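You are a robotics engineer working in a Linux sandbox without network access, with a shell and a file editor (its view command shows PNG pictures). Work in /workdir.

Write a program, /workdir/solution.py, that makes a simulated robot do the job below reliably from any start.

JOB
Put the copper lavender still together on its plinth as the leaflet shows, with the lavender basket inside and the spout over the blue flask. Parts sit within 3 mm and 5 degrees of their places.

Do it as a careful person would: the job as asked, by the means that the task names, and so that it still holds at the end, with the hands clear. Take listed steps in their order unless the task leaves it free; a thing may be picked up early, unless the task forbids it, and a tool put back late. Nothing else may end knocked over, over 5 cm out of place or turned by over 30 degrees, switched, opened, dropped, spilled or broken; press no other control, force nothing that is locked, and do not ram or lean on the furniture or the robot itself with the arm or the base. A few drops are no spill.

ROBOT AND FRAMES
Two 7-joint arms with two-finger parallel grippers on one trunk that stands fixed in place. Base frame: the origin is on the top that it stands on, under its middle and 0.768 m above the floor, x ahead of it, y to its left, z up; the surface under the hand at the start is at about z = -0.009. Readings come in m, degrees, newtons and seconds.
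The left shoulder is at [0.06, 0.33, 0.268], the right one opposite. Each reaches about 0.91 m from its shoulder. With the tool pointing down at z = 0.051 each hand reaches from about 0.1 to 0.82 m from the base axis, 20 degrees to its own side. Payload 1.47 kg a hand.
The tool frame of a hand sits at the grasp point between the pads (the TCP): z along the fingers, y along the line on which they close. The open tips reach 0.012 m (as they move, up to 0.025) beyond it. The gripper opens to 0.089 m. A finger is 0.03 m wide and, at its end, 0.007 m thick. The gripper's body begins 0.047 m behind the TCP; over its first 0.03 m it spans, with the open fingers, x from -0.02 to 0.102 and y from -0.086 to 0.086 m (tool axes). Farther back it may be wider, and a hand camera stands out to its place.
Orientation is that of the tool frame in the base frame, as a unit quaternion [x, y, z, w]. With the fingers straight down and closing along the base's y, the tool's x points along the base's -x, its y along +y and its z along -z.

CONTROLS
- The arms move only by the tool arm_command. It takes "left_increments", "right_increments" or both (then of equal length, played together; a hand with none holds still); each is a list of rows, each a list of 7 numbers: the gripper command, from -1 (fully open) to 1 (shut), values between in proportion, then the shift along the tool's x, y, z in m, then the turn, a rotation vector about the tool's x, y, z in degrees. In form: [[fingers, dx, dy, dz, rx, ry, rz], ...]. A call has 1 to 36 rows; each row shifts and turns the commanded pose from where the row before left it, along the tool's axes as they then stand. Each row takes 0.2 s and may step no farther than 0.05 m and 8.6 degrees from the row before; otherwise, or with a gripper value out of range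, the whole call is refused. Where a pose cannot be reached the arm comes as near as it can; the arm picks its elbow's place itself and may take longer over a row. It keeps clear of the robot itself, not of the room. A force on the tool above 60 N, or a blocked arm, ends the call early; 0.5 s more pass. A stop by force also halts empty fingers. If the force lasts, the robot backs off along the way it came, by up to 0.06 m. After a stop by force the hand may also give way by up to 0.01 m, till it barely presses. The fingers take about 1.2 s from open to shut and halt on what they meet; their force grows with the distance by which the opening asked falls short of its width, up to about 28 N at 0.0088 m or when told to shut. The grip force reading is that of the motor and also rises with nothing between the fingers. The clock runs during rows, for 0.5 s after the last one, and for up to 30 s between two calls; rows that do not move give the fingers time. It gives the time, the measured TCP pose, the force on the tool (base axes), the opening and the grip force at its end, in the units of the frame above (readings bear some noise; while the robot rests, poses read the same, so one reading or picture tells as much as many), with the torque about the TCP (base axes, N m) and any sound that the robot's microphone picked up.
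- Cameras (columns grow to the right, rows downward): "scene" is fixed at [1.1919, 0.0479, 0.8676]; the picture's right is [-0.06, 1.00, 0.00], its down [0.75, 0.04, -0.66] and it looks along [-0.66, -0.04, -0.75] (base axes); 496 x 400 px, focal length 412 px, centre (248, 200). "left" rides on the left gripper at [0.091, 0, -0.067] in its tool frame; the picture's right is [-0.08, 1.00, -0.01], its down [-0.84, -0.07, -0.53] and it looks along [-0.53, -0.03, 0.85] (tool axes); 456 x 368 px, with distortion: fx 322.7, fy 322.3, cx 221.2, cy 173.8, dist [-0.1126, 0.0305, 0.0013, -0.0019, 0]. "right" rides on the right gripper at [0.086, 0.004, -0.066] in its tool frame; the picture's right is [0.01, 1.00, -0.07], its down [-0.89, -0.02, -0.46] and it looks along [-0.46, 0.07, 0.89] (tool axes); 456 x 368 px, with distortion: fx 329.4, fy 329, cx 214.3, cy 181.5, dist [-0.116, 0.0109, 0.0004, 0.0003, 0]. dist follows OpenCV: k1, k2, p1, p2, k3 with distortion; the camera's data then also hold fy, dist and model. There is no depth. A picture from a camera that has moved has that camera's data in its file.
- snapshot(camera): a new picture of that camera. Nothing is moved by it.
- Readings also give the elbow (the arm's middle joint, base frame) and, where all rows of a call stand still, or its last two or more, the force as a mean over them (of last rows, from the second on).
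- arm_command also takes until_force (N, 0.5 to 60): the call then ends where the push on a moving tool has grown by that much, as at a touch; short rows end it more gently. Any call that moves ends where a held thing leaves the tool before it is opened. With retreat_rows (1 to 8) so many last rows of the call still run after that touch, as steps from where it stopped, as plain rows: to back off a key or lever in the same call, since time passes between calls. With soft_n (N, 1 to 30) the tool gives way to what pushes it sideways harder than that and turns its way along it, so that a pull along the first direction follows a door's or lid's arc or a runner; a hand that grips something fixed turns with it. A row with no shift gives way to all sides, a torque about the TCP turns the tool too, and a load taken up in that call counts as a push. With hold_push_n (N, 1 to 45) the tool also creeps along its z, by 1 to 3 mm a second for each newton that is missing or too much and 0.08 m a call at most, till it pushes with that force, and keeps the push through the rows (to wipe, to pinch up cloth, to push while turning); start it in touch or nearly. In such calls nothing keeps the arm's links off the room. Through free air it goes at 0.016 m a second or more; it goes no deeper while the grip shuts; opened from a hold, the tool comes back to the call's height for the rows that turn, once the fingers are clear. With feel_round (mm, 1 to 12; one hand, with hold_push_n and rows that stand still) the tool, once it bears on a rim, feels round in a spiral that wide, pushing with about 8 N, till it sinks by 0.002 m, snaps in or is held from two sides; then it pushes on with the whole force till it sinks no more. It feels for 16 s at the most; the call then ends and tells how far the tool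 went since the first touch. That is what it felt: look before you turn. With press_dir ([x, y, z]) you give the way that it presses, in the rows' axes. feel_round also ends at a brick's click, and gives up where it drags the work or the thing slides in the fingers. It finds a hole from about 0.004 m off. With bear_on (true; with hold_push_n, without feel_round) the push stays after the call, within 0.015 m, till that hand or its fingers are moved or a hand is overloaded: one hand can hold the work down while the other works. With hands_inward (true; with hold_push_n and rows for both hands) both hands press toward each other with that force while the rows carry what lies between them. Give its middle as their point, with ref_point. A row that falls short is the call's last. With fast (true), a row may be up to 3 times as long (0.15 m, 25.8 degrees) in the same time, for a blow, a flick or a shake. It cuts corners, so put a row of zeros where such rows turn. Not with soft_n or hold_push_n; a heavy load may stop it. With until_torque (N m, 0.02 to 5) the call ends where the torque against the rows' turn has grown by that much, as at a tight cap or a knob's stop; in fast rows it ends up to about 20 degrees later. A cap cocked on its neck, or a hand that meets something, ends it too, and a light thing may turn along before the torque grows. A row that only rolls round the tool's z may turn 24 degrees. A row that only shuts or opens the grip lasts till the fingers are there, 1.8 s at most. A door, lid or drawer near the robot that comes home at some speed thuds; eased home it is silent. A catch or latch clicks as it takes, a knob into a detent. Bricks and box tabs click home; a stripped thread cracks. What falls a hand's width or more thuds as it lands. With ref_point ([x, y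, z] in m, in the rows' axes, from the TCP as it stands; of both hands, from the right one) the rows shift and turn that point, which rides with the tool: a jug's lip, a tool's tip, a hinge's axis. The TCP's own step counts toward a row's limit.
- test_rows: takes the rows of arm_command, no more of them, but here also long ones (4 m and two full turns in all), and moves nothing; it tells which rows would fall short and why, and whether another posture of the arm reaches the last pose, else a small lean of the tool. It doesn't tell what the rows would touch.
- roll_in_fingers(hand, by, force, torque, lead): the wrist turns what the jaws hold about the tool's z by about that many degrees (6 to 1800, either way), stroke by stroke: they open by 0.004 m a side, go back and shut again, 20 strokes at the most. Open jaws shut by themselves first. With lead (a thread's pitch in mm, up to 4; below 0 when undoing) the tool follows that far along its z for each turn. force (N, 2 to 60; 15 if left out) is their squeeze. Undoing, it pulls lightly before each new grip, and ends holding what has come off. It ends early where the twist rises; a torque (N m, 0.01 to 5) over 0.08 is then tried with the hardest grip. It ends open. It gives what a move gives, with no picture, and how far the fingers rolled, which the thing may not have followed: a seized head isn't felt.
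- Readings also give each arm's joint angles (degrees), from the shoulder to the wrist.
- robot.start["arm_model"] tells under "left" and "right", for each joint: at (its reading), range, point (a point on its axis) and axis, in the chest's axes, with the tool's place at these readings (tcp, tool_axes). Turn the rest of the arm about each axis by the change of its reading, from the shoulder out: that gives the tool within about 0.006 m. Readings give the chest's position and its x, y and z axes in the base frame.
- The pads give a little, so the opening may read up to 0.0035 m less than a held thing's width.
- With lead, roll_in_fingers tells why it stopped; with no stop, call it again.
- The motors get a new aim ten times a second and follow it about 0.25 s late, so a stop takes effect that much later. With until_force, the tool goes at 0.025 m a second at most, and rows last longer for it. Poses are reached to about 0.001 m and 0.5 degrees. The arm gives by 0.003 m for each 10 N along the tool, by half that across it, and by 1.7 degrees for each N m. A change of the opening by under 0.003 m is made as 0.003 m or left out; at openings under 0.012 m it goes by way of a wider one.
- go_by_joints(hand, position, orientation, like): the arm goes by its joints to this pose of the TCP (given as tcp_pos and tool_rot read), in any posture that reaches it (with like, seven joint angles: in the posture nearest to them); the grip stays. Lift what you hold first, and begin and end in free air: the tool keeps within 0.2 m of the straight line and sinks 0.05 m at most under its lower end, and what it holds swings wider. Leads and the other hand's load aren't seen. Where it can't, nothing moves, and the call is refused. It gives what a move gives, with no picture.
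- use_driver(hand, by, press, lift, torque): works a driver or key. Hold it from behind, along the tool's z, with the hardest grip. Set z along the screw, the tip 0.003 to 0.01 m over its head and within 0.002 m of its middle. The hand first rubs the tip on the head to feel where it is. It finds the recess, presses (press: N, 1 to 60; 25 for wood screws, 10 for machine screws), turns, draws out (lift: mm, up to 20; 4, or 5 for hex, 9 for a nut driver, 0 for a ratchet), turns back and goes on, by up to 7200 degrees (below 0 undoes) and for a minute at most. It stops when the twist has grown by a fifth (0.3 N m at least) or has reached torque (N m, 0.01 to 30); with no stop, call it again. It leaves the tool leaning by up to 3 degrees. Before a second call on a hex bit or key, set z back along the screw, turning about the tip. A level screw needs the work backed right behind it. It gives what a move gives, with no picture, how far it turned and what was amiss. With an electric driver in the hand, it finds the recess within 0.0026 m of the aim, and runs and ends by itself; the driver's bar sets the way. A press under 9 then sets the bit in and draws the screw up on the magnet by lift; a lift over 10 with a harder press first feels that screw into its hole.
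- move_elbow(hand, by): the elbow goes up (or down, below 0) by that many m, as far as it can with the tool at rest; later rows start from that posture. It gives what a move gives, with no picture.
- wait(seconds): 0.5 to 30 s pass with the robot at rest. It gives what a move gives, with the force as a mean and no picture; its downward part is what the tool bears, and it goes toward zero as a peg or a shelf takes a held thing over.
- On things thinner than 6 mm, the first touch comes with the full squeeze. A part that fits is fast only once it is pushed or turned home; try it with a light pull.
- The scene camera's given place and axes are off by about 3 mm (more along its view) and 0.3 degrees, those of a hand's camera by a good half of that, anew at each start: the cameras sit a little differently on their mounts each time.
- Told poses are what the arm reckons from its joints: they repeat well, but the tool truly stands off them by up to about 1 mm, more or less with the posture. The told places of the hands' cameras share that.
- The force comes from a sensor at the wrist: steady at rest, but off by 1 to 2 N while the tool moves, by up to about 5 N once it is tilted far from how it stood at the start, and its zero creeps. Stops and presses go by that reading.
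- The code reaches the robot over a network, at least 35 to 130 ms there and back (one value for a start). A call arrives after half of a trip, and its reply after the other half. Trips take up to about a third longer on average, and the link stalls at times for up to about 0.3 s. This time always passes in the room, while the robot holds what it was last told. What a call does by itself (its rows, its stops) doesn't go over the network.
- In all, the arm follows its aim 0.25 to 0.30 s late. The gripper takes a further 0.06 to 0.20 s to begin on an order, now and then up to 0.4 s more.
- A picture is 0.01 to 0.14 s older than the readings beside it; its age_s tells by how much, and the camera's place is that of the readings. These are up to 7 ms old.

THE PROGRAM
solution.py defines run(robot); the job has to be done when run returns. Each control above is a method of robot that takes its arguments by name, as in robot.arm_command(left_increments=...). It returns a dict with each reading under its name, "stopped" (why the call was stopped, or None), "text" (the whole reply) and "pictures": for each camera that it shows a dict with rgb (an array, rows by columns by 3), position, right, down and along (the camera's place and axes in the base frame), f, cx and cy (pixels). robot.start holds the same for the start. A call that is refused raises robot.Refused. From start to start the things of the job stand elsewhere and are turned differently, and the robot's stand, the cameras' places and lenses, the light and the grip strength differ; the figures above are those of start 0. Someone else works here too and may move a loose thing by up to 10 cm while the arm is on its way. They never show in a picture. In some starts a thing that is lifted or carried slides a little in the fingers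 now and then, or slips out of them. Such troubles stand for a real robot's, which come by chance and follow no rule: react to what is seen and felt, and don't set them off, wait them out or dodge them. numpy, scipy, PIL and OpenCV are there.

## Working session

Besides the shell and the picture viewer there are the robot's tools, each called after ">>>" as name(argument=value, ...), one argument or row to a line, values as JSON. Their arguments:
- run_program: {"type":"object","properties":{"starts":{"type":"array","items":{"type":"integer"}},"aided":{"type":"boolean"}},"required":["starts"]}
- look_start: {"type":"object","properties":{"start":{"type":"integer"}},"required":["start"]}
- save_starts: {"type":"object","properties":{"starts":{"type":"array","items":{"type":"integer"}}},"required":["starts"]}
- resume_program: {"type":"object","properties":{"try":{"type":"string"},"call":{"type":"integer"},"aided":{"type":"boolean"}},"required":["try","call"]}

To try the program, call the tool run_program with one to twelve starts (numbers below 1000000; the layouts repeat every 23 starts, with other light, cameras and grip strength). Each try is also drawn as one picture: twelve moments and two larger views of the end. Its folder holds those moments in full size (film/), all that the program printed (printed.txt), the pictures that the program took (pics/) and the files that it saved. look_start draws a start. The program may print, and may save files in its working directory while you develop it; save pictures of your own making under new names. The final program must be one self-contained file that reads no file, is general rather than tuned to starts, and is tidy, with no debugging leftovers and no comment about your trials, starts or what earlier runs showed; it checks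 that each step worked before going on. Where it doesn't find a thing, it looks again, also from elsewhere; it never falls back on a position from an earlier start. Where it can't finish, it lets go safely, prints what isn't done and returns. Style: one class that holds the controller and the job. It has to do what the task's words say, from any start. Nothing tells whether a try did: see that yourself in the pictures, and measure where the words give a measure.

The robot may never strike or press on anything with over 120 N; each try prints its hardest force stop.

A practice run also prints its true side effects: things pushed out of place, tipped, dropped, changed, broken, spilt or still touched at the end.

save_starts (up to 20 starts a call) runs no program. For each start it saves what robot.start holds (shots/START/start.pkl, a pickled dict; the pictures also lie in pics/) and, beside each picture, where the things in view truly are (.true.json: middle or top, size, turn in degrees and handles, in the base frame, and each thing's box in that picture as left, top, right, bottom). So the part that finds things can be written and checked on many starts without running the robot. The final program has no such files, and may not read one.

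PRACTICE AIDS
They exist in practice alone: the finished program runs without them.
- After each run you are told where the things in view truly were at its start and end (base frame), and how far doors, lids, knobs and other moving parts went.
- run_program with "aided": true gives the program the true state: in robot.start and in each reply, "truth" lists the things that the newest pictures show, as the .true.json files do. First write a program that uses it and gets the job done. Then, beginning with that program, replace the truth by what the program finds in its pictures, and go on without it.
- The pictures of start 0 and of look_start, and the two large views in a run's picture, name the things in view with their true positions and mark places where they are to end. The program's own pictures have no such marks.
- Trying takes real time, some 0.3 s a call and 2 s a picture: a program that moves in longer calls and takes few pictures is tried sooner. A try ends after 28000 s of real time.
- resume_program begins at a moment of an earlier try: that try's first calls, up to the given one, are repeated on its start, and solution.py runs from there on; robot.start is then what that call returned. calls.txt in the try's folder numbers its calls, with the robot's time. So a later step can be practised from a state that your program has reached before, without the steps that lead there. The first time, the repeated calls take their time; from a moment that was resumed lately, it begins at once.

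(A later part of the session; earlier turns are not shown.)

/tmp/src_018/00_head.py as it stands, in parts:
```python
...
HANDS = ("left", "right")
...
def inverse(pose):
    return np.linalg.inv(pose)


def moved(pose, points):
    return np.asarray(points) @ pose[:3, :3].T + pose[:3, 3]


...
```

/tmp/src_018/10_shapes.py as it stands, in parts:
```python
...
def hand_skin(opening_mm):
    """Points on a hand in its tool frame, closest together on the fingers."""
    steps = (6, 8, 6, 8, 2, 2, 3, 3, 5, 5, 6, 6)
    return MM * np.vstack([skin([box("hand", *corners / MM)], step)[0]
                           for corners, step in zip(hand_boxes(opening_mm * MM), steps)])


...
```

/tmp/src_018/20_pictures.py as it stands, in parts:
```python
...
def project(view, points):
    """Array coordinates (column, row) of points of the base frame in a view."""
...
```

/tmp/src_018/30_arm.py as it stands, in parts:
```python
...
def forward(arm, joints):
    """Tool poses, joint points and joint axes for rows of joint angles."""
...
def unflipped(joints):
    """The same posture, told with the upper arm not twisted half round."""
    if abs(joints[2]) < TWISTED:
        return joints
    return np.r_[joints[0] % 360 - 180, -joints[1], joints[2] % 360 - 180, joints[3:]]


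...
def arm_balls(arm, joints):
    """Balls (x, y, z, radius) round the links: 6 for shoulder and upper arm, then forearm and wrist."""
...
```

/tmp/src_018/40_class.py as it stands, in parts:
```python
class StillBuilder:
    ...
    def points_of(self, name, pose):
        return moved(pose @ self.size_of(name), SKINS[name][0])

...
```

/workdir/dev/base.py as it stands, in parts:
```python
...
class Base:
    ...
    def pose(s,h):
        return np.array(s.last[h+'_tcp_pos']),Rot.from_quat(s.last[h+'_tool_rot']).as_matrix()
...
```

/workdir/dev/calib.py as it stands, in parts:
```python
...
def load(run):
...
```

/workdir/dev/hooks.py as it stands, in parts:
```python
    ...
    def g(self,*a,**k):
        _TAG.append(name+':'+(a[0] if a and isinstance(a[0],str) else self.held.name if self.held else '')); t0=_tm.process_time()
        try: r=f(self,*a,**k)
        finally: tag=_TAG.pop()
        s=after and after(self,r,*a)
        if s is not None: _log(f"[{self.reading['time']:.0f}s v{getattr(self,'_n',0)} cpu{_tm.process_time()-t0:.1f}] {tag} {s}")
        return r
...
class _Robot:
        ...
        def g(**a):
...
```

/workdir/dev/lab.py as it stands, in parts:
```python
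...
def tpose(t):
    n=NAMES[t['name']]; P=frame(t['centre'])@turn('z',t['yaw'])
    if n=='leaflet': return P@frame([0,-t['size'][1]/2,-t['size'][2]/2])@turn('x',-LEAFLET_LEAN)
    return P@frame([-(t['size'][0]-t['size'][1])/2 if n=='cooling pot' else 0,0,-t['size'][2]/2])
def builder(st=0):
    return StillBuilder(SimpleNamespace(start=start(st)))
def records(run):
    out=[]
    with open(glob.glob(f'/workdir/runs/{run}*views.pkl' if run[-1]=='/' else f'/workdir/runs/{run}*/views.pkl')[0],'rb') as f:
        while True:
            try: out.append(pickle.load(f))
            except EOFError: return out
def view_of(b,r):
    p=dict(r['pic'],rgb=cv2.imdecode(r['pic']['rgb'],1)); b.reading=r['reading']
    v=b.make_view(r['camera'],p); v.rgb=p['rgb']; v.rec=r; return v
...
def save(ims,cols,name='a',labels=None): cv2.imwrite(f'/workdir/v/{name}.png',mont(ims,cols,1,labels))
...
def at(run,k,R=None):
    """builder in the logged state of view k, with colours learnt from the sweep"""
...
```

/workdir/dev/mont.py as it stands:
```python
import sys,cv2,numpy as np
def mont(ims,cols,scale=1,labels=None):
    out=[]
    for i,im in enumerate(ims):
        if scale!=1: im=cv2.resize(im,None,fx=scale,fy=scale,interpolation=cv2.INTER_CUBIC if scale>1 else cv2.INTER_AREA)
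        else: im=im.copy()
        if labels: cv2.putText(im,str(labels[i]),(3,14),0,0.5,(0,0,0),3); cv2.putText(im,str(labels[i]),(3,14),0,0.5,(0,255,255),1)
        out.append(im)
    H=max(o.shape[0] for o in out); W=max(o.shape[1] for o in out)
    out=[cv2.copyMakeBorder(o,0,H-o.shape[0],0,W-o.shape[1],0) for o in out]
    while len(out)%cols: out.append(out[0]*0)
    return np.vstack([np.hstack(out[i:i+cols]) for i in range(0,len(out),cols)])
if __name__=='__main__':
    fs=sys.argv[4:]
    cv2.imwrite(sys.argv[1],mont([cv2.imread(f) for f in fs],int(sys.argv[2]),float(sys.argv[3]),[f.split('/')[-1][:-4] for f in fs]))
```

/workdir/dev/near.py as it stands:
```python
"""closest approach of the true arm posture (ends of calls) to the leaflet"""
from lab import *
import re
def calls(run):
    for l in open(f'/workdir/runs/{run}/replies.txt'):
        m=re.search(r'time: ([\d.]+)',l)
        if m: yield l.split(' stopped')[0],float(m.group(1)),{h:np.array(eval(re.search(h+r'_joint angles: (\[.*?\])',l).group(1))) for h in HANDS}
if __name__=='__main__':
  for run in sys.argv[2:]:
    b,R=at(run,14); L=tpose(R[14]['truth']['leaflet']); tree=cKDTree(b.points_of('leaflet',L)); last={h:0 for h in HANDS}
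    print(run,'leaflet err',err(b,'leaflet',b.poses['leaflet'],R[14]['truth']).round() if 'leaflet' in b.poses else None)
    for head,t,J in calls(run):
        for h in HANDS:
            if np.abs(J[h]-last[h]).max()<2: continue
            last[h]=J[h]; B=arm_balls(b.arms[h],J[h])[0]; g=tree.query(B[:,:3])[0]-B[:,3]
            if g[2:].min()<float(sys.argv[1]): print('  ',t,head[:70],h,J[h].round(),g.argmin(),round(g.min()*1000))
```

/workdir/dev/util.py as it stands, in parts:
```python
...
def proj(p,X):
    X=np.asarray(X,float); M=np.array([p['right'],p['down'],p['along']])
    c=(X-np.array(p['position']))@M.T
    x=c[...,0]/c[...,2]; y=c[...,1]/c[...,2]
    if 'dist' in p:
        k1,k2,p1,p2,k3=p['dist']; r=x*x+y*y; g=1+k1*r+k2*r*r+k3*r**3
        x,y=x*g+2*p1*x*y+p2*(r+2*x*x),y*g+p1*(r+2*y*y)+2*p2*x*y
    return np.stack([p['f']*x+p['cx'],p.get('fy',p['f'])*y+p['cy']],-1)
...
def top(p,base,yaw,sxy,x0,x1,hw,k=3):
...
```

View /workdir/v/a.png

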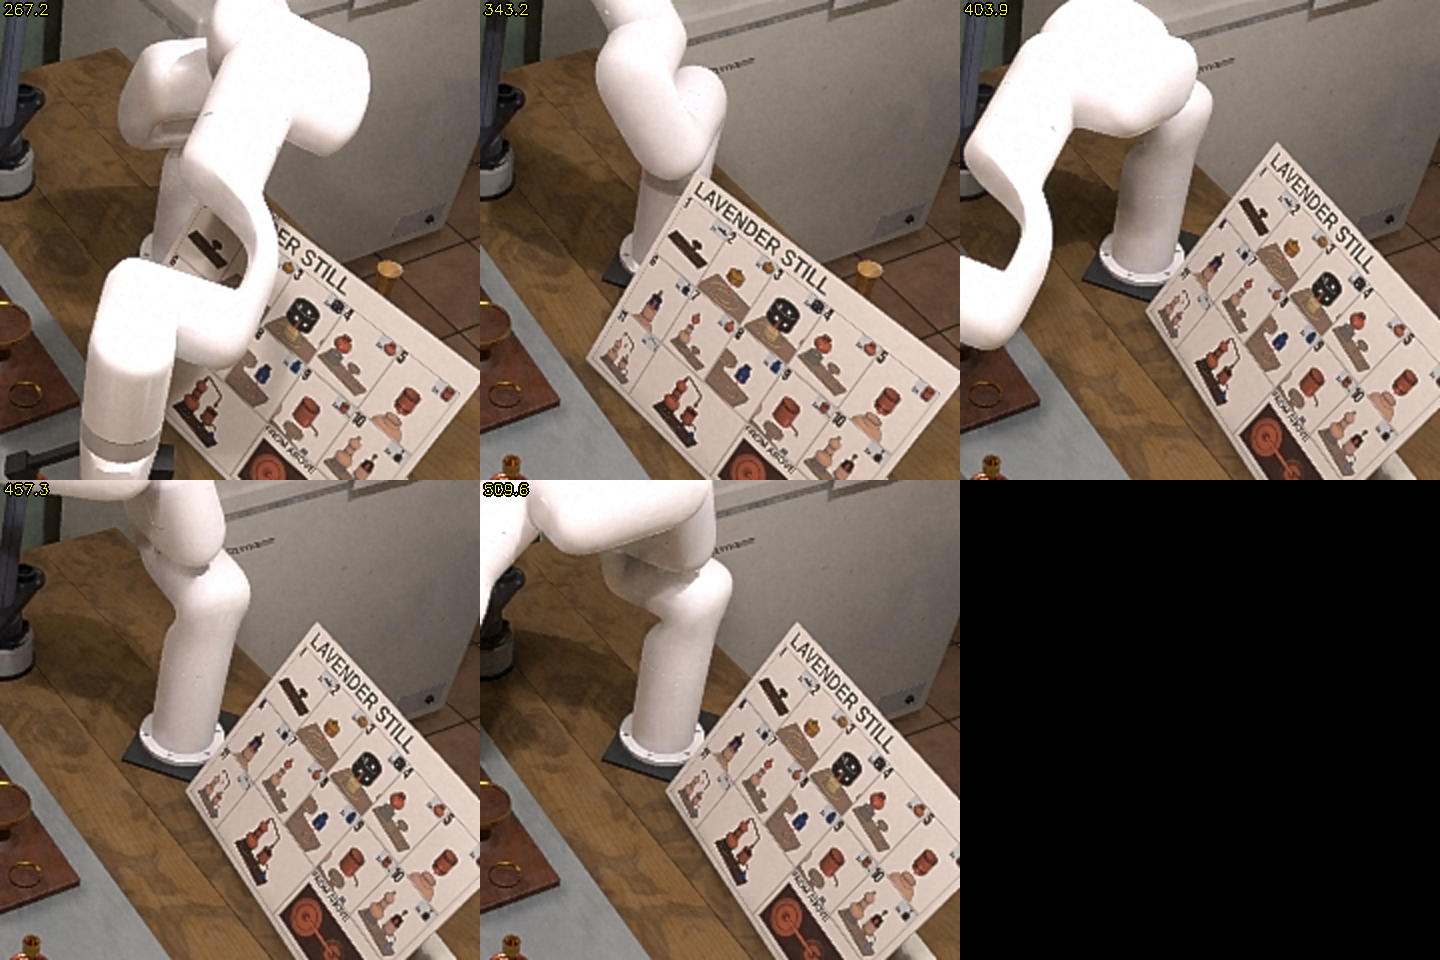

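```bash
cd /workdir/dev && export OMP_NUM_THREADS=1 && cat util.py | head -40; cat > t2.py <<'E'
from lab import *
from near import calls
import json,os
def info(t,tag):
    b=builder(0); L=tpose(t); P=b.points_of('leaflet',L); top=P[P[:,2]>0.2]
    for h in HANDS:
        s=b.arms[h].shoulder; d=np.linalg.norm(top-s,axis=1); k=d.argmin()
        if d[k]<0.25: print(tag,h,'r3 %.3f'%d[k],'az %.0f'%np.degrees(np.arctan2(*(top[k]-s)[1::-1])),'z %.3f'%top[k,2],t['yaw'],t['size'])
for s in range(40):
    T={t['name']:t for f in glob.glob(f'/workdir/shots/{s}/pics/*.true.json') for t in (lambda j: j if isinstance(j,list) else j.get('things',j))(json.load(open(f)))}
    if 'leaflet' in T: info(T['leaflet'],f'{s}/{s%23}')
for run in sorted(glob.glob('/workdir/runs/01[78]_start*')):
    run=os.path.basename(run)
    with open(f'/workdir/runs/{run}/views.pkl','rb') as f:
        for _ in range(3): r=pickle.load(f)
    info(r['truth']['leaflet'],run)
E
python3 t2.py | sort -k4 -n | head -40
```

```text
import json,pickle,cv2,numpy as np,sys
sys.path.insert(0,'/workdir/dev')
from mont import mont
def truth(i):
    T={}
    for c in ['scene','left','right']:
        for t in json.load(open(f'/workdir/shots/{i}/pics/000_{c}.true.json'))['things']: T[t['name']]=t
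    return T
def start(i): return pickle.load(open(f'/workdir/shots/{i}/start.pkl','rb'))
def loadpic(f):
    p=json.load(open(f[:-4]+'.json')); p['rgb']=cv2.imread(f)[:,:,::-1].copy(); return p
def proj(p,X):
    X=np.asarray(X,float); M=np.array([p['right'],p['down'],p['along']])
    c=(X-np.array(p['position']))@M.T
    x=c[...,0]/c[...,2]; y=c[...,1]/c[...,2]
    if 'dist' in p:
        k1,k2,p1,p2,k3=p['dist']; r=x*x+y*y; g=1+k1*r+k2*r*r+k3*r**3
        x,y=x*g+2*p1*x*y+p2*(r+2*x*x),y*g+p1*(r+2*y*y)+2*p2*x*y
    return np.stack([p['f']*x+p['cx'],p.get('fy',p['f'])*y+p['cy']],-1)
def scales(T):
    return (T['still plinth']['size'][0]+T['swan neck pipe']['size'][0]+T['cooling pot']['size'][0])/(0.316+0.1475+0.1172),sum(T[n]['size'][2] for n in('cooling coil','swan neck pipe','still plinth','onion dome'))/(0.1155+0.1018+0.0896+0.077)
def side(p,base,sxy,sz,hw=60,z0=-10,z1=90,k=5,u=None):
    d=base-p['position']
    if u is None: u=np.array([d[1],-d[0],0]); u/=np.linalg.norm(u)
    xs=np.arange(-hw*k,hw*k)/k; zs=np.arange(z1*k,z0*k,-1)/k
    X=base+xs[None,:,None]*u*sxy/1000+zs[:,None,None]*np.array([0,0,sz/1000])
    q=(proj(p,X)-0.5).astype(np.float32)
    im=cv2.remap(p['rgb'][:,:,::-1],q[...,0],q[...,1],cv2.INTER_CUBIC); im=(255*(im/255.)**0.7).astype(np.uint8)
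    g=im.copy()
    for x in range(-hw//10*10,hw,10): cv2.line(g,((x+hw)*k,0),((x+hw)*k,9999),(255,255,0),1); cv2.putText(im,str(x),((x+hw)*k,len(zs)-3),0,0.35,(0,255,0),1)
    for z in range(z0,z1,10): cv2.line(g,(0,(z1-z)*k),(9999,(z1-z)*k),(255,255,0),1); cv2.putText(im,str(z),(0,(z1-z)*k),0,0.35,(0,255,0),1)
    return cv2.addWeighted(im,0.75,g,0.25,0)
def top(p,base,yaw,sxy,x0,x1,hw,k=3):
    a=np.radians(yaw); u=np.array([np.cos(a),np.sin(a),0]); v=np.array([-u[1],u[0],0])
    xs=np.arange(x0*k,x1*k)/k; ys=np.arange(hw*k,-hw*k,-1)/k
    X=base+(xs[None,:,None]*u+ys[:,None,None]*v)*sxy/1000
    q=(proj(p,X)-0.5).astype(np.float32)
    im=cv2.remap(p['rgb'][:,:,::-1],q[...,0],q[...,1],cv2.INTER_CUBIC); g=im.copy()
    for x in range(x0,x1,20): cv2.line(g,((x-x0)*k,0),((x-x0)*k,9999),(255,255,0),1); cv2.putText(im,str(x),((x-x0)*k,len(ys)-3),0,0.35,(0,255,0),1)
    for y in range(-hw,hw,20): cv2.line(g,(0,(hw-y)*k),(9999,(hw-y)*k),(255,255,0),1); cv2.putText(im,str(y),(0,(hw-y)*k),0,0.35,(0,255,0),1)
14/14 left r3 0.098 az -39 z 0.250 96.0 [0.42, 0.193, 0.265]
37/14 left r3 0.098 az -39 z 0.250 96.0 [0.42, 0.193, 0.265]
018_start48 left r3 0.109 az 9 z 0.248 51.0 [0.42, 0.193, 0.265]
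018_start83 left r3 0.109 az -27 z 0.250 93.0 [0.42, 0.193, 0.265]
2/2 left r3 0.109 az 9 z 0.248 51.0 [0.42, 0.193, 0.265]
25/2 left r3 0.109 az 9 z 0.248 51.0 [0.42, 0.193, 0.265]
18/18 left r3 0.117 az -35 z 0.253 85.0 [0.42, 0.193, 0.265]
018_start64 left r3 0.118 az -35 z 0.253 85.0 [0.42, 0.193, 0.265]
017_start35 left r3 0.120 az 1 z 0.250 91.0 [0.42, 0.193, 0.265]
12/12 left r3 0.120 az 1 z 0.250 91.0 [0.42, 0.193, 0.265]
35/12 left r3 0.120 az 1 z 0.250 91.0 [0.42, 0.193, 0.265]
018_start67 left r3 0.122 az 25 z 0.249 60.0 [0.42, 0.193, 0.265]
21/21 left r3 0.122 az 25 z 0.249 60.0 [0.42, 0.193, 0.265]
018_start63 left r3 0.127 az -26 z 0.246 95.0 [0.42, 0.193, 0.265]
17/17 left r3 0.127 az -26 z 0.246 95.0 [0.42, 0.193, 0.265]
017_start34 left r3 0.128 az -5 z 0.253 86.0 [0.42, 0.193, 0.265]
11/11 left r3 0.128 az -5 z 0.253 86.0 [0.42, 0.193, 0.265]
34/11 left r3 0.128 az -5 z 0.253 86.0 [0.42, 0.193, 0.265]
017_start22 left r3 0.132 az -9 z 0.252 82.0 [0.42, 0.193, 0.265]
22/22 left r3 0.132 az -9 z 0.252 82.0 [0.42, 0.193, 0.265]
017_start43 left r3 0.145 az -12 z 0.249 79.0 [0.42, 0.193, 0.265]
20/20 left r3 0.145 az -12 z 0.249 79.0 [0.42, 0.193, 0.265]
018_start50 left r3 0.153 az 5 z 0.253 32.0 [0.42, 0.193, 0.265]
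27/4 left r3 0.153 az 5 z 0.253 32.0 [0.42, 0.193, 0.265]
4/4 left r3 0.153 az 5 z 0.253 32.0 [0.42, 0.193, 0.265]
018_start62 left r3 0.159 az 39 z 0.250 46.0 [0.42, 0.193, 0.265]
16/16 left r3 0.159 az 39 z 0.250 46.0 [0.42, 0.193, 0.265]
39/16 left r3 0.159 az 39 z 0.250 46.0 [0.42, 0.193, 0.265]
31/8 left r3 0.166 az -2 z 0.255 60.0 [0.42, 0.193, 0.265]
8/8 left r3 0.166 az -2 z 0.255 60.0 [0.42, 0.193, 0.265]
018_start47 left r3 0.174 az 21 z 0.250 40.0 [0.42, 0.193, 0.265]
1/1 left r3 0.174 az 21 z 0.250 40.0 [0.42, 0.193, 0.265]
24/1 left r3 0.174 az 21 z 0.250 40.0 [0.42, 0.193, 0.265]
0/0 left r3 0.177 az 26 z 0.248 27.0 [0.42, 0.193, 0.265]
018_start46 left r3 0.177 az 26 z 0.248 27.0 [0.42, 0.193, 0.265]
23/0 left r3 0.177 az 26 z 0.248 27.0 [0.42, 0.193, 0.265]
017_start33 left r3 0.182 az 13 z 0.255 45.0 [0.42, 0.193, 0.265]
10/10 left r3 0.182 az 13 z 0.255 45.0 [0.42, 0.193, 0.265]
33/10 left r3 0.182 az 13 z 0.255 45.0 [0.42, 0.193, 0.265]
018_start59 left r3 0.183 az 6 z 0.255 47.0 [0.42, 0.193, 0.265]
```

```bash
cd /workdir/dev && export OMP_NUM_THREADS=1 && cat > t3.py <<'E'
from lab import *
from near import calls
import os
for run in sorted(glob.glob('/workdir/runs/01[34578]_start*')):
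    run=os.path.basename(run)
    if not os.path.exists(f'/workdir/runs/{run}/replies.txt'): continue
    R=records(run+'/')
    if len(R)<15: continue
    b=builder(0); t0=R[2]['truth']['leaflet']; t1=R[-1]['truth']['leaflet']; L=tpose(t0)
    tree=cKDTree(b.points_of('leaflet',L))
    C=list(calls(run)); J=np.array([unflipped(c[2]['left']) for c in C]); raw=np.array([c[2]['left'] for c in C])
    B=arm_balls(b.arms['left'],raw); g=tree.query(B[...,:3])[0]-B[...,3]
    e=inverse(L)@R[14]['poses']['leaflet'] if 'leaflet' in R[14]['poses'] else np.eye(4)*9
    k=g[:,:2].min(1).argmin()
    print(run,int(run.split('start')[1])%23,'moved',(1000*(np.array(t1['centre'])-t0['centre'])).round()[:2],t1['yaw']-t0['yaw'],'gaps',(1000*g.min(0)[:6]).round(),round(1000*g[:,6:].min()),'t',C[k][1],raw[k,:3].round(),'err',(1000*e[:3,3]).round(),Rotation.from_matrix(e[:3,:3]).as_rotvec(degrees=True).round())
E
python3 t3.py
```

```text
013_start11 11 moved [0. 0.] 0.0 gaps [  9.   1.  20.  25.  60. 106.] 109 t 91.9 [41. 47. -1.] err [ 0. -4.  6.] [ 1. -0. -0.]
013_start13 13 moved [0. 0.] 0.0 gaps [ 58.  25.  56.  34.  57. 109.] 124 t 638.8 [35. 68. 22.] err [-1. -8.  8.] [ 1.  0. -1.]
013_start17 17 moved [0. 0.] 0.0 gaps [37. 16.  9. 12. 43. 85.] 93 t 283.9 [42. 55. 16.] err [ -8. -13.   5.] [ 1.  0. -0.]
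013_start2 2 moved [0. 0.] 0.0 gaps [-22.  -4.  -6.  17.  77. 140.] 145 t 1.3 [ 85. -47. -56.] err [ 2. -7.  6.] [ 1. -0. -0.]
013_start21 21 moved [ 6. 26.] -4.0 gaps [ -5.   8.  22.  46. 100. 159.] 144 t 87.1 [ 48. -24.   0.] err [-4. -7.  5.] [ 1.  0. -0.]
013_start3 3 moved [0. 0.] 0.0 gaps [ 71.  49.  95.  87. 112. 159.] 139 t 355.9 [14. 62. 12.] err [ 7. -7.  8.] [ 1. -0.  0.]
013_start5 5 moved [0. 0.] 0.0 gaps [76. 55. 78. 40. 45. 83.] 78 t 146.4 [18. 63. 19.] err [-1. -4.  6.] [ 1.  0. -0.]
013_start9 9 moved [0. 0.] 0.0 gaps [ 70.  70.  93.  86. 110. 157.] 119 t 430.5 [ 80.   4. -10.] err [ 1. -5.  7.] [ 0. -0.  0.]
014_start24 1 moved [0. 0.] 0.0 gaps [ 41.  25.  51.  36.  66. 121.] 108 t 143.7 [ 8. 64. 22.] err [-4. -2.  3.] [0. 0. 1.]
014_start27 4 moved [0. 0.] 0.0 gaps [19. -6. 18. -5. 30. 74.] 63 t 673.4 [39. 68. -1.] err [  4. -11.   8.] [-0.  0. -1.]
014_start39 16 moved [0. 0.] 0.0 gaps [24.  4. 30. 13. 45. 82.] 53 t 369.2 [ 2. 64. -6.] err [ 1. -4.  5.] [ 1. -0.  1.]
014_start54 8 moved [0. 0.] 0.0 gaps [ 36.  28.  39.  21.  52. 104.] 108 t 434.5 [62. 50. 11.] err [  5. -11.   8.] [ 1. -0. -0.]Traceback (most recent call last):
  File "/workdir/dev/t3.py", line 9, in <module>
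    b=builder(0); t0=R[2]['truth']['leaflet']; t1=R[-1]['truth']['leaflet']; L=tpose(t0)
                     ~~~~~~~~~~~~~^^^^^^^^^^^
KeyError: 'leaflet'
```

```bash
cd /workdir/dev && export OMP_NUM_THREADS=1 && sed -i "s/if len(R)<15: continue/if len(R)<15 or 'leaflet' not in R[2]['truth'] or run<'014_start55': continue/" t3.py && python3 t3.py
```

```text
014_start6 6 moved [0. 0.] 0.0 gaps [129. 119. 132.  90.  75.  95.] 80 t 578.0 [18. 49. 28.] err [-1. -6.  6.] [ 1.  0. -0.]
014_start60 14 moved [1. 1.] 1.0 gaps [-0. 14. -7.  5. 48. 99.] 126 t 1.3 [ 85. -44. -52.] err [ 1. -5.  6.] [ 1. -1. -0.]
014_start9 9 moved [0. 0.] 0.0 gaps [71. 57. 73. 40. 48. 93.] 93 t 802.9 [ 23.  53. -22.] err [ 1. -5.  7.] [0. 0. 0.]
015_start10 10 moved [0. 0.] 0.0 gaps [50. 36. 47. 14. 29. 60.] 43 t 749.9 [18. 55. -8.] err [ 0. -4.  5.] [ 1. -0.  0.]
015_start18 18 moved [0. 0.] 0.0 gaps [ 46.  28.   6.  24.  73. 130.] 153 t 92.9 [48. 41. 22.] err [-3. -8.  7.] [ 0. -0.  0.]
015_start19 19 moved [1. 0.] 0.0 gaps [109.  71. 105.  57.  40.  61.] -5 t 1071.2 [ 34.  83. -29.] err [-0. -5.  6.] [ 1.  0. -0.]
015_start20 20 moved [0. 0.] 0.0 gaps [ 18.  14.  19.  12.  52. 106.] 109 t 166.2 [35. 52. 23.] err [-1. -7.  7.] [ 0.  0. -0.]
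015_start22 22 moved [0. 0.] 0.0 gaps [  5. -10.  18.   2.  22.  62.] 106 t 328.6 [52. 59.  7.] err [-0. -7.  6.] [-0.  0.  0.]
015_start7 7 moved [0. 0.] 0.0 gaps [ 53.  54.  58.  36.  58. 104.] 92 t 302.1 [ 74.  56. -10.] err [-0. -6.  8.] [-0.  0. -0.]
017_start22 22 moved [0. 0.] 0.0 gaps [ 5. -5. 20.  9. 32. 75.] 106 t 291.9 [48. 57. 24.] err [-0. -6.  6.] [-0.  0.  0.]
017_start26 3 moved [0. 0.] 0.0 gaps [ 74.  50.  91.  79. 102. 147.] 127 t 373.1 [ 9. 65. 25.] err [ 5. -9.  8.] [-0. -0.  0.]
017_start30 7 moved [0. 0.] 0.0 gaps [ 57.  40.  58.  35.  58. 110.] 110 t 907.6 [39. 54. 16.] err [ 1. -5.  7.] [ 1. -0. -0.]
017_start33 10 moved [0. 0.] 0.0 gaps [ 50.  44.  56.  35.  60. 113.] 112 t 382.4 [10. 55.  6.] err [ 1. -6.  7.] [0. 0. 0.]
017_start34 11 moved [0. 0.] 0.0 gaps [ 12.   5.  21.  34.  69. 118.] 107 t 89.8 [43. 45. 24.] err [-1. -6. 10.] [ 2. -0. -0.]
017_start35 12 moved [0. 0.] 0.0 gaps [  3.   0.   6.  18.  66. 122.] 88 t 94.5 [27. 48. 11.] err [-0.  1.  3.] [-0.  1.  4.]
017_start38 15 moved [0. 0.] 0.0 gaps [60. 47. 59. 19. 29. 77.] 68 t 146.4 [17. 62. 15.] err [-0. -8.  7.] [ 0. -0.  0.]
017_start42 19 moved [0. 0.] 0.0 gaps [108.  87. 106.  59.  44.  71.] 88 t 452.8 [ 22.  58. -25.] err [-2. -4.  5.] [ 1.  0. -0.]
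017_start43 20 moved [0. 0.] 0.0 gaps [ 12.  14.  19.  13.  50. 103.] 126 t 0.9 [ 93. -39. -50.] err [-1. -7.  8.] [ 0.  0. -0.]
017_start9 9 moved [0. 0.] 0.0 gaps [ 71.  49.  79.  53.  67. 112.] 116 t 667.9 [44. 78. 29.] err [ 1. -5.  6.] [0. 0. 0.]
018_start46 0 moved [0. 0.] 0.0 gaps [ 44.  39.  65.  63.  97. 148.] 148 t 632.5 [  8.  48. -10.] err [  4. -13.   6.] [-0. -0. -0.]
018_start47 1 moved [0. 0.] 0.0 gaps [ 40.  24.  51.  36.  66. 121.] 102 t 152.0 [ 9. 65. 21.] err [-0. -5.  6.] [ 0. -0.  0.]
018_start48 2 moved [0. 0.] 0.0 gaps [ -3.  -0. -12.   8.  66. 127.] 119 t 379.1 [51. 40.  1.] err [-1. -5.  6.] [0. 0. 0.]
018_start50 4 moved [0. 0.] 0.0 gaps [23. 13. 18. -5. 29. 73.] 62 t 584.9 [59. 68. 20.] err [ 0. -8.  6.] [-0.  0. -0.]
018_start51 5 moved [0. 0.] 0.0 gaps [76. 52. 75. 33. 34. 70.] 59 t 595.0 [ 20.  59. -18.] err [ 0. -9.  7.] [-0.  0. -0.]
018_start52 6 moved [0. 0.] 0.0 gaps [131. 116. 133.  92.  78.  99.] 92 t 293.7 [33. 60. 46.] err [ 1. -3.  5.] [ 0.  1. -0.]
018_start59 13 moved [0. 0.] 0.0 gaps [ 52.  37.  53.  27.  48. 101.] 112 t 364.0 [ 20.  60. -14.] err [-2. -9.  8.] [-0.  0. -0.]
018_start62 16 moved [0. 0.] 0.0 gaps [ 24.   6.  46.  48.  88. 145.] 73 t 392.9 [ 3. 61. -6.] err [  6. -14.   6.] [-1. -0.  0.]
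018_start63 17 moved [0. 0.] 0.0 gaps [15. 12. 13. 17. 46. 86.] 118 t 278.6 [48. 53.  2.] err [ 1. -8.  8.] [ 0. -0. -0.]
018_start64 18 moved [0. 0.] 0.0 gaps [ 55.  44.   4.  21.  75. 137.] 163 t 86.7 [30. 47. 12.] err [-3. -7.  7.] [ 0. -0. -0.]
018_start67 21 moved [-81.  54.] -15.0 gaps [ -2.   8.  18.  41.  91. 145.] 142 t 462.9 [45. 28. 17.] err [  4. -10.   4.] [-0.  0. -1.]
018_start83 14 moved [1. 3.] 0.0 gaps [18. 10. -8.  5. 47. 98.] 115 t 92.4 [53. 43. 10.] err [ 2. -7.  8.] [-0. -0.  1.]
```

```bash
cd /workdir/dev && export OMP_NUM_THREADS=1 && cat > t4.py <<'E'
from lab import *
import os
S=[]
for run in sorted(glob.glob('/workdir/runs/01[78]_start*')):
    run=os.path.basename(run)
    for k,r in enumerate(records(run+'/')):
        if r['camera']=='scene' and k>9: S.append((run,k,{x:r[x] for x in('pic','camera','reading','fix','poses')}))
pickle.dump(S,open('/tmp/scenes.pkl','wb'))
E
python3 t4.py; cat > t5.py <<'E'
from lab import *
S=pickle.load(open('/tmp/scenes.pkl','rb'))
b=builder(0)
def balls2(arm,j):
    return arm_balls(arm,j)[0][:4]
exec(open('/workdir/dev/b2.py').read())
ims=[];labs=[]
want=[('left',(10,0)),('left',(10,25)),('left',(10,50)),('left',(-20,10)),('left',(40,10)),('left',(75,40)),('right',(15,0)),('right',(15,30)),('right',(20,55)),('right',(50,10)),('right',(-30,0)),('right',(70,40))]
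for h,w in want:
    run,k,r=min(S,key=lambda s:np.abs(np.array(s[2]['reading'][h+'_joint angles'][:2])-w).sum())
    b.mount_fix=r['fix']; v=view_of(b,r); j=np.array(r['reading'][h+'_joint angles'])
    c=project(v,b.arms[h].shoulder+[0,0,0.02]); K=3.6; size=360
    M=np.array([[K,0,size/2-K*c[0]],[0,K,size/2-K*c[1]]])
    im=cv2.warpAffine((255*(v.rgb[:,:,::-1]/255.)**2.5).astype(np.uint8),M,(size,size),flags=cv2.INTER_CUBIC)
    for B in balls2(b.arms[h],j):
        p=project(v,B[:3])@M[:,:2].T+M[:,2]; rad=B[3]*v.focal[0]/((B[:3]-v.pose[:3,3])@v.pose[:3,2])*K
        cv2.circle(im,tuple(np.int32(p)),int(rad),(0,200,0),1,cv2.LINE_AA)
    ims.append(im); labs.append(h+str(j[:3].round()))
save(ims,4,labels=labs)
E
echo > b2.py; python3 t5.py
```

```text
(no output)
```

View /workdir/v/a.png

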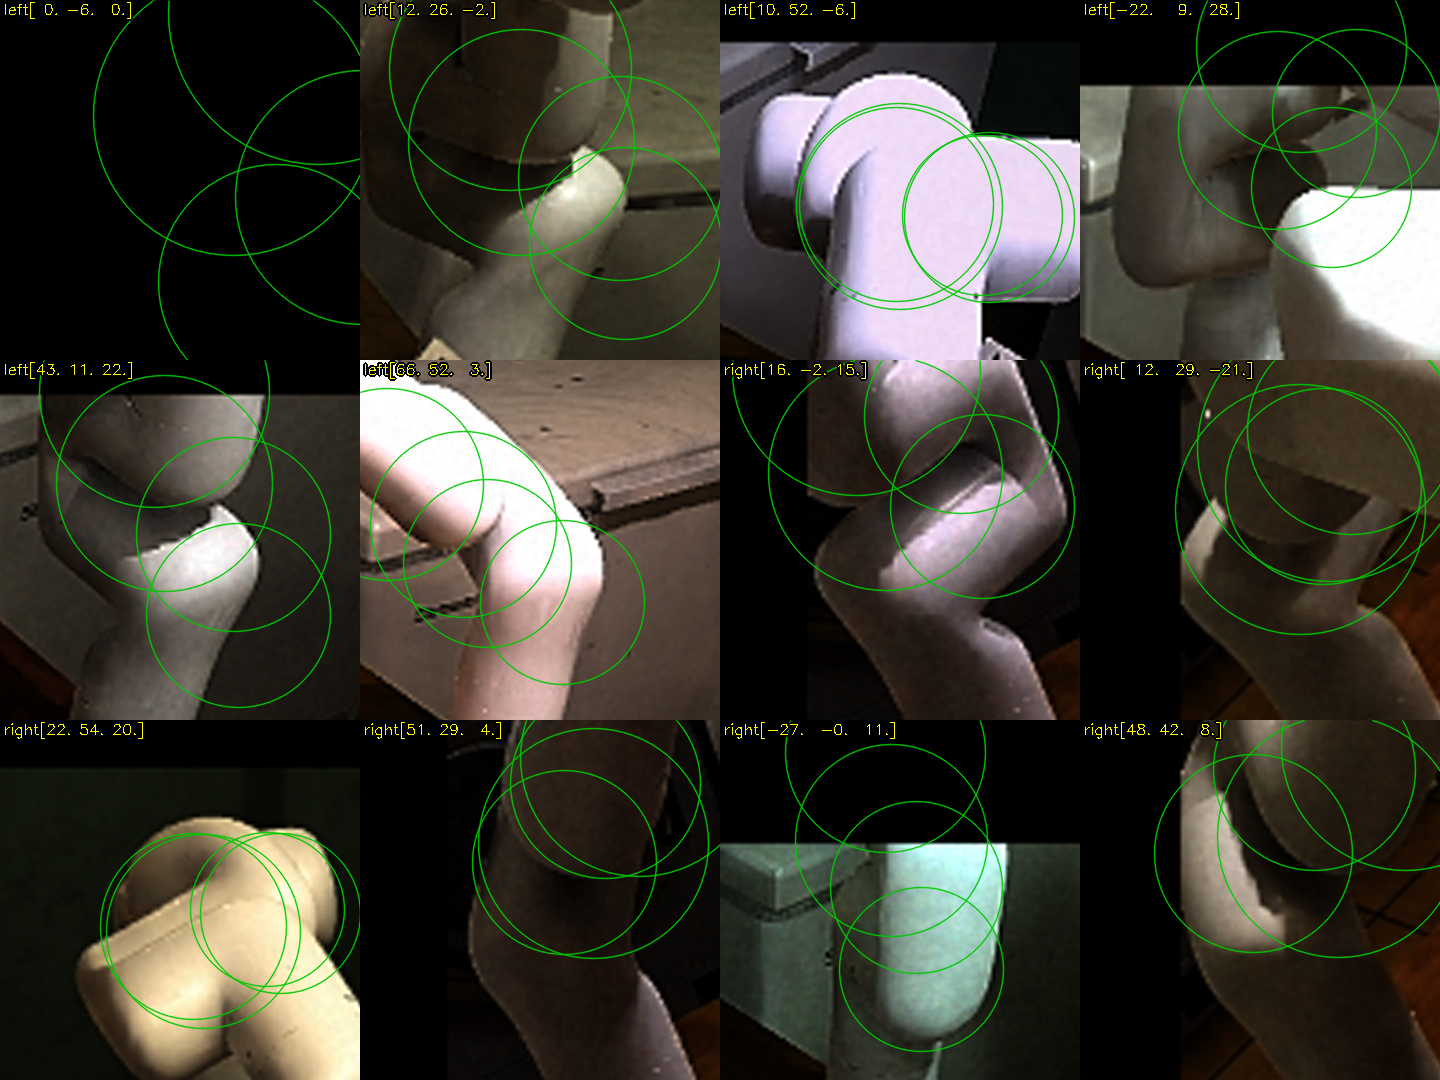

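```bash
cd /workdir/dev && export OMP_NUM_THREADS=1 && cat > t6.py <<'E'
from lab import *
from near import calls
run='018_start67'
b,R=at(run,43); tree=cKDTree(b.points_of('leaflet',b.poses['leaflet']))
for head,t,J in calls(run):
    if 325<t<405:
        B=arm_balls(b.arms['left'],J['left'])[0]; g=tree.query(B[:,:3])[0]-B[:,3]
        T=forward(b.arms['left'],J['left'])[0][0]; hg=tree.query(moved(T,hand_skin(89)))[0].min()
        print(t,head[:48],J['left'].round(),(1000*g[:4]).round(),g[4:].argmin()+4,round(1000*g[4:].min()),round(hg*1000))
ims=[]
for k in (43,51):
    b.mount_fix=R[k]['fix']; v=view_of(b,R[k]); im=cv2.resize(v.rgb[:,:,::-1],None,fx=1.6,fy=1.6,interpolation=cv2.INTER_CUBIC)
    for B in arm_balls(b.arms['left'],np.array(R[k]['reading']['left_joint angles']))[0][:6]:
        cv2.circle(im,tuple(np.int32(project(v,B[:3])*1.6)),int(B[3]*v.focal[0]/((B[:3]-v.pose[:3,3])@v.pose[:3,2])*1.6),(0,200,0),1,cv2.LINE_AA)
    for z in (0,0.268): cv2.circle(im,tuple(np.int32(project(v,np.array([0.06,0.33,z]))*1.6)),3,(0,0,255),-1)
    ims.append(im)
save(ims,2)
E
python3 t6.py | awk 'NR%1==0' | cut -c1-170 | uniq -f 6 | head -50
```

```text
325.8 172 arm_command [2] ['inspect:column', 'send:rig [-34. -27.  -2. 111.  -1.  96.  -0.] [ 89. 126.  95. 154.] 4 220 150
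332.6 175 go_by_joints [] ['pick:column'] ['hand', 'po [-34. -27.  -2. 111.  -1.  96.  -0.] [ 89. 126.  95. 154.] 4 220 150
336.8 176 arm_command [17] ['pick:column', 'send:left' [-51. -37. 100. 112.  44.  68.  59.] [104. 142. 104. 168.] 4 237 389
338.1 177 move_elbow [] ['pick:column', 'lift_elbow:le [-72. -16. 130. 114.  19.  57.  76.] [119. 141.  87. 143.] 4 207 389
339.2 178 arm_command [2] ['pick:column', 'send:left'] [-80. -31. 138.  98.  29.  61.  74.] [123. 150.  93. 151.] 4 216 454
340.1 179 move_elbow [] ['pick:column', 'lift_elbow:le [-84. -29. 144.  98.  25.  59.  76.] [125. 150.  90. 147.] 4 212 454
341.1 180 arm_command [1] ['pick:column', 'send:left'] [-87. -37. 146.  88.  29.  63.  77.] [126. 152.  92. 149.] 4 214 486
342.2 181 move_elbow [] ['pick:column', 'lift_elbow:le [-94. -35. 156.  89.  22.  60.  81.] [129. 152.  88. 143.] 4 207 486
343.2 182 arm_command [2] ['pick:column', 'send:left'] [-94. -35. 156.  89.  22.  60.  81.] [129. 152.  88. 143.] 4 207 487
347.0 185 arm_command [14] ['pick:column', 'lower:left [-89. -42. 151.  92.  30.  54.  76.] [127. 153.  92. 149.] 4 215 472
347.8 186 arm_command [1] ['pick:column', 'send:left'] [-89. -42. 151.  92.  30.  54.  76.] [127. 153.  92. 149.] 4 214 472
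348.6 187 arm_command [1] ['pick:column', 'send:left'] [-90. -42. 151.  91.  30.  54.  76.] [127. 153.  92. 149.] 4 214 471
349.4 188 arm_command [1] ['pick:column', 'send:left'] [-90. -42. 151.  91.  30.  54.  76.] [127. 153.  92. 149.] 4 214 472
350.2 189 arm_command [1] ['pick:column', 'send:left'] [-89. -42. 151.  92.  30.  54.  76.] [127. 153.  92. 149.] 4 215 471
353.8 191 arm_command [4] ['pick:column', 'send:left'] [-89. -39. 150.  91.  28.  56.  77.] [127. 153.  91. 148.] 4 214 478
356.6 194 arm_command [2] ['put:column', 'send:left']  [-89. -34. 150.  89.  25.  63.  79.] [127. 152.  90. 147.] 4 211 492
360.4 195 arm_command [15] ['put:column', 'send:left'] [-95.  23. 143. 138. -14.  66.  18.] [129. 135.  66. 111.] 4 170 234
361.4 196 arm_command [2] ['put:column', 'see_held:col [-95.  23. 143. 138. -14.  66.  18.] [129. 135.  66. 111.] 4 170 235
362.8 198 arm_command [2] ['put:column', 'send:left']  [-94.  22. 142. 139. -14.  64.  18.] [129. 135.  66. 111.] 4 170 232
363.6 199 arm_command [1] ['put:column', 'send:left']  [-94.  22. 142. 139. -14.  64.  19.] [129. 135.  66. 111.] 4 170 230
364.4 200 arm_command [1] ['put:column', 'send:left']  [-94.  22. 142. 139. -14.  64.  19.] [129. 135.  66. 111.] 4 170 232
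365.2 201 arm_command [1] ['put:column', 'send:left']  [-94.  22. 142. 139. -14.  64.  18.] [129. 135.  66. 111.] 4 170 231
366.4 202 arm_command [3] ['put:column', 'lower:left', [-94.  22. 142. 140. -14.  62.  19.] [129. 135.  66. 111.] 4 170 226
368.2 203 arm_command [8] ['put:column', 'lower:left', [-93.  21. 141. 141. -14.  61.  18.] [129. 135.  66. 111.] 4 171 225
369.5 204 arm_command [5] ['put:column', 'lower:left', [-93.  21. 141. 141. -14.  61.  18.] [129. 135.  66. 111.] 4 170 226
370.9 205 arm_command [2] ['put:column', 'send:left']  [-93.  21. 141. 141. -14.  61.  18.] [129. 135.  66. 111.] 4 170 226
372.5 206 arm_command [5] ['put:column', 'send:left']  [-92.  24. 142. 134. -14.  70.  19.] [128. 134.  64. 108.] 4 168 249
375.6 207 arm_command [12] ['inspect:column', 'send:le [-134.   51.  138.  108.  -33.  111.   38.] [130. 148.  83. 137.] 4 201 147
377.1 208 move_elbow [] ['inspect:column', 'lift_elbow [-174.   32.  152.  111.  -14.   98.   15.] [109. 140.  95. 154.] 4 221 147
381.1 209 go_by_joints [] ['inspect:column'] ['hand',  [-36. -27.  -0. 111.   0.  96.  -1.] [ 91. 127.  95. 154.] 4 220 150
384.3 210 arm_command [12] ['inspect:column', 'send:le [ -6. -40.  42. 138.  27.  70.   2.] [ 58. 112. 108. 173.] 4 243 251
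385.9 211 move_elbow [] ['inspect:column', 'lift_elbow [ 39. -28.   6. 139.   1.  64.  25.] [  6.  57.  87. 142.] 4 207 251
386.9 212 arm_command [2] ['inspect:column', 'send:lef [ 39. -28.   6. 139.   1.  64.  25.] [  6.  57.  87. 143.] 4 207 251
389.9 214 arm_command [11] ['inspect:column', 'send:le [ 24. -27.   5. 139.  17.  69.  82.] [ 22.  71.  90. 147.] 4 212 210
394.4 217 arm_command [10] ['inspect:basket', 'send:le [ 12.  19.  -3. 108. -22.  32.  45.] [36. 35. 51. 87.] 4 144 332
395.4 218 arm_command [2] ['inspect:basket', 'send:lef [ 12.  19.  -4. 108. -22.  32.  46.] [36. 35. 51. 87.] 4 144 331
398.7 220 arm_command [12] ['inspect:basket', 'send:le [-2. 35. -6. 80. 19. 66. 86.] [53. 27. 28. 51.] 4 104 272
399.7 221 arm_command [2] ['inspect:basket', 'send:lef [-2. 35. -6. 80. 19. 66. 86.] [53. 27. 28. 51.] 4 104 271
402.9 223 arm_command [4] ['pick:basket', 'send:left'] [10. 41. -6. 72.  4. 68. 82.] [39.  9. 28. 51.] 4 104 337
```

View /workdir/v/a.png

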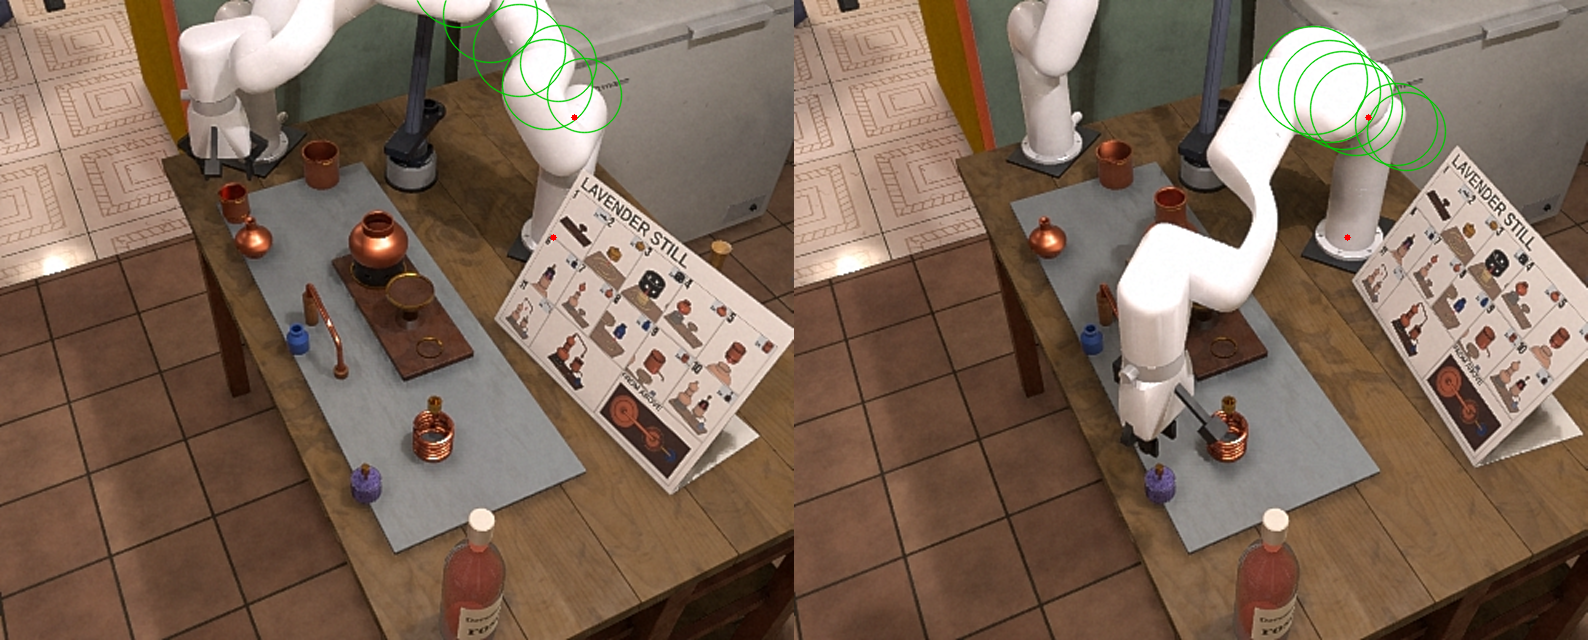

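```bash
cd /workdir/dev && export OMP_NUM_THREADS=1 && cat > b2.py <<'E'
def balls2(arm,j):
    tools, points, axes = forward(arm, j)
    s,e=points[0,0],points[0,3]; inward=arm.mirror[0]*axes[0,1]; up=axes[0,2]*np.sign(axes[0,2]@(e-s))
    return [np.r_[s+0.065*inward,0.055],np.r_[s+0.07*inward+0.06*up,0.055],np.r_[s-0.025*inward,0.06]]
E
sed -i "s/^want=.*/want=[('left',(-34,-27)),('left',(10,25)),('left',(0,10)),('left',(-20,10)),('left',(-94,-35)),('left',(20,-10)),('right',(15,0)),('right',(15,30)),('right',(-34,-27)),('right',(0,10)),('right',(-30,0)),('right',(-60,20))]/; s/run,k,r=min(S,key=lambda s:/run,k,r=min(S,key=lambda s:999*(not seen(s[2],h))+/; s/\*\*2.5/**1.3/" t5.py && cat >> b2.py <<'E'
def seen(r,h):
    p=proj(r['pic'],b.arms[h].shoulder); return p[1]>45 and 45<p[0]<450
E
python3 t5.py; cat > t7.py <<'E'
from lab import *
from near import calls
import os
for run in sorted(glob.glob('/workdir/runs/01[34578]_start*')):
    run=os.path.basename(run)
    if not os.path.exists(f'/workdir/runs/{run}/replies.txt'): continue
    C=list(calls(run)); out=[]
    for h in HANDS:
        J=np.array([c[2][h] for c in C]); f=np.abs(J[:,2])>100
        out.append((h,int(J[:,0].min()),int(np.sum(f[1:]&~f[:-1])),int(np.sum((J[1:,0]<-50)&(J[:-1,0]>=-50)))))
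    print(run,int(run.split('start')[1])%23,out)
E
python3 t7.py
```

```text
013_start11 11 [('left', -35, 0, 0), ('right', -36, 0, 0)]
013_start13 13 [('left', -174, 2, 2), ('right', -37, 0, 0)]
013_start17 17 [('left', -38, 0, 0), ('right', -35, 0, 0)]
013_start2 2 [('left', -40, 0, 0), ('right', -36, 0, 0)]
013_start21 21 [('left', -172, 1, 2), ('right', -36, 0, 0)]
013_start3 3 [('left', -167, 1, 2), ('right', -36, 0, 0)]
013_start5 5 [('left', -85, 0, 1), ('right', -42, 0, 0)]
013_start9 9 [('left', -35, 0, 0), ('right', -36, 0, 0)]
014_start24 1 [('left', -165, 1, 1), ('right', -35, 0, 0)]
014_start27 4 [('left', -175, 1, 1), ('right', -40, 0, 0)]
014_start39 16 [('left', -39, 0, 0), ('right', -35, 0, 0)]
014_start54 8 [('left', -53, 0, 1), ('right', -35, 0, 0)]
014_start57 11 [('left', -35, 0, 0), ('right', -66, 0, 1)]
014_start6 6 [('left', -53, 0, 1), ('right', -39, 0, 0)]
014_start60 14 [('left', -35, 0, 0), ('right', -41, 0, 0)]
014_start9 9 [('left', -64, 2, 1), ('right', -36, 0, 0)]
015_start10 10 [('left', -175, 3, 3), ('right', -167, 1, 1)]
015_start18 18 [('left', -35, 0, 0), ('right', -35, 0, 0)]
015_start19 19 [('left', -51, 0, 1), ('right', -172, 1, 1)]
015_start20 20 [('left', -174, 1, 1), ('right', -55, 0, 1)]
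015_start22 22 [('left', -35, 0, 0), ('right', -36, 0, 0)]
015_start7 7 [('left', -43, 0, 0), ('right', -35, 0, 0)]
017_start22 22 [('left', -35, 0, 0), ('right', -36, 0, 0)]
017_start26 3 [('left', -42, 0, 0), ('right', -36, 0, 0)]
017_start30 7 [('left', -51, 0, 1), ('right', -35, 0, 0)]
017_start33 10 [('left', -170, 1, 2), ('right', -41, 0, 0)]
017_start34 11 [('left', -42, 0, 0), ('right', -65, 0, 2)]
017_start35 12 [('left', -36, 0, 0), ('right', -36, 0, 0)]
017_start38 15 [('left', -35, 0, 0), ('right', -37, 0, 0)]
017_start42 19 [('left', -46, 0, 0), ('right', -35, 0, 0)]
017_start43 20 [('left', -36, 0, 0), ('right', -36, 0, 0)]
017_start9 9 [('left', -174, 4, 4), ('right', -35, 0, 0)]
018_start46 0 [('left', -39, 0, 0), ('right', -36, 0, 0)]
018_start47 1 [('left', -174, 1, 9), ('right', -36, 0, 0)]
018_start48 2 [('left', -46, 0, 0), ('right', -35, 0, 0)]
018_start50 4 [('left', -171, 1, 1), ('right', -36, 0, 0)]
018_start51 5 [('left', -50, 0, 1), ('right', -38, 0, 0)]
018_start52 6 [('left', -51, 0, 1), ('right', -35, 0, 0)]
018_start59 13 [('left', -68, 2, 3), ('right', -36, 0, 0)]
018_start62 16 [('left', -66, 0, 1), ('right', -36, 0, 0)]
018_start63 17 [('left', -35, 0, 0), ('right', -35, 0, 0)]
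018_start64 18 [('left', -35, 0, 0), ('right', -42, 0, 0)]
018_start67 21 [('left', -173, 1, 2), ('right', -36, 0, 0)]
018_start83 14 [('left', -35, 0, 0), ('right', -56, 0, 1)]
```

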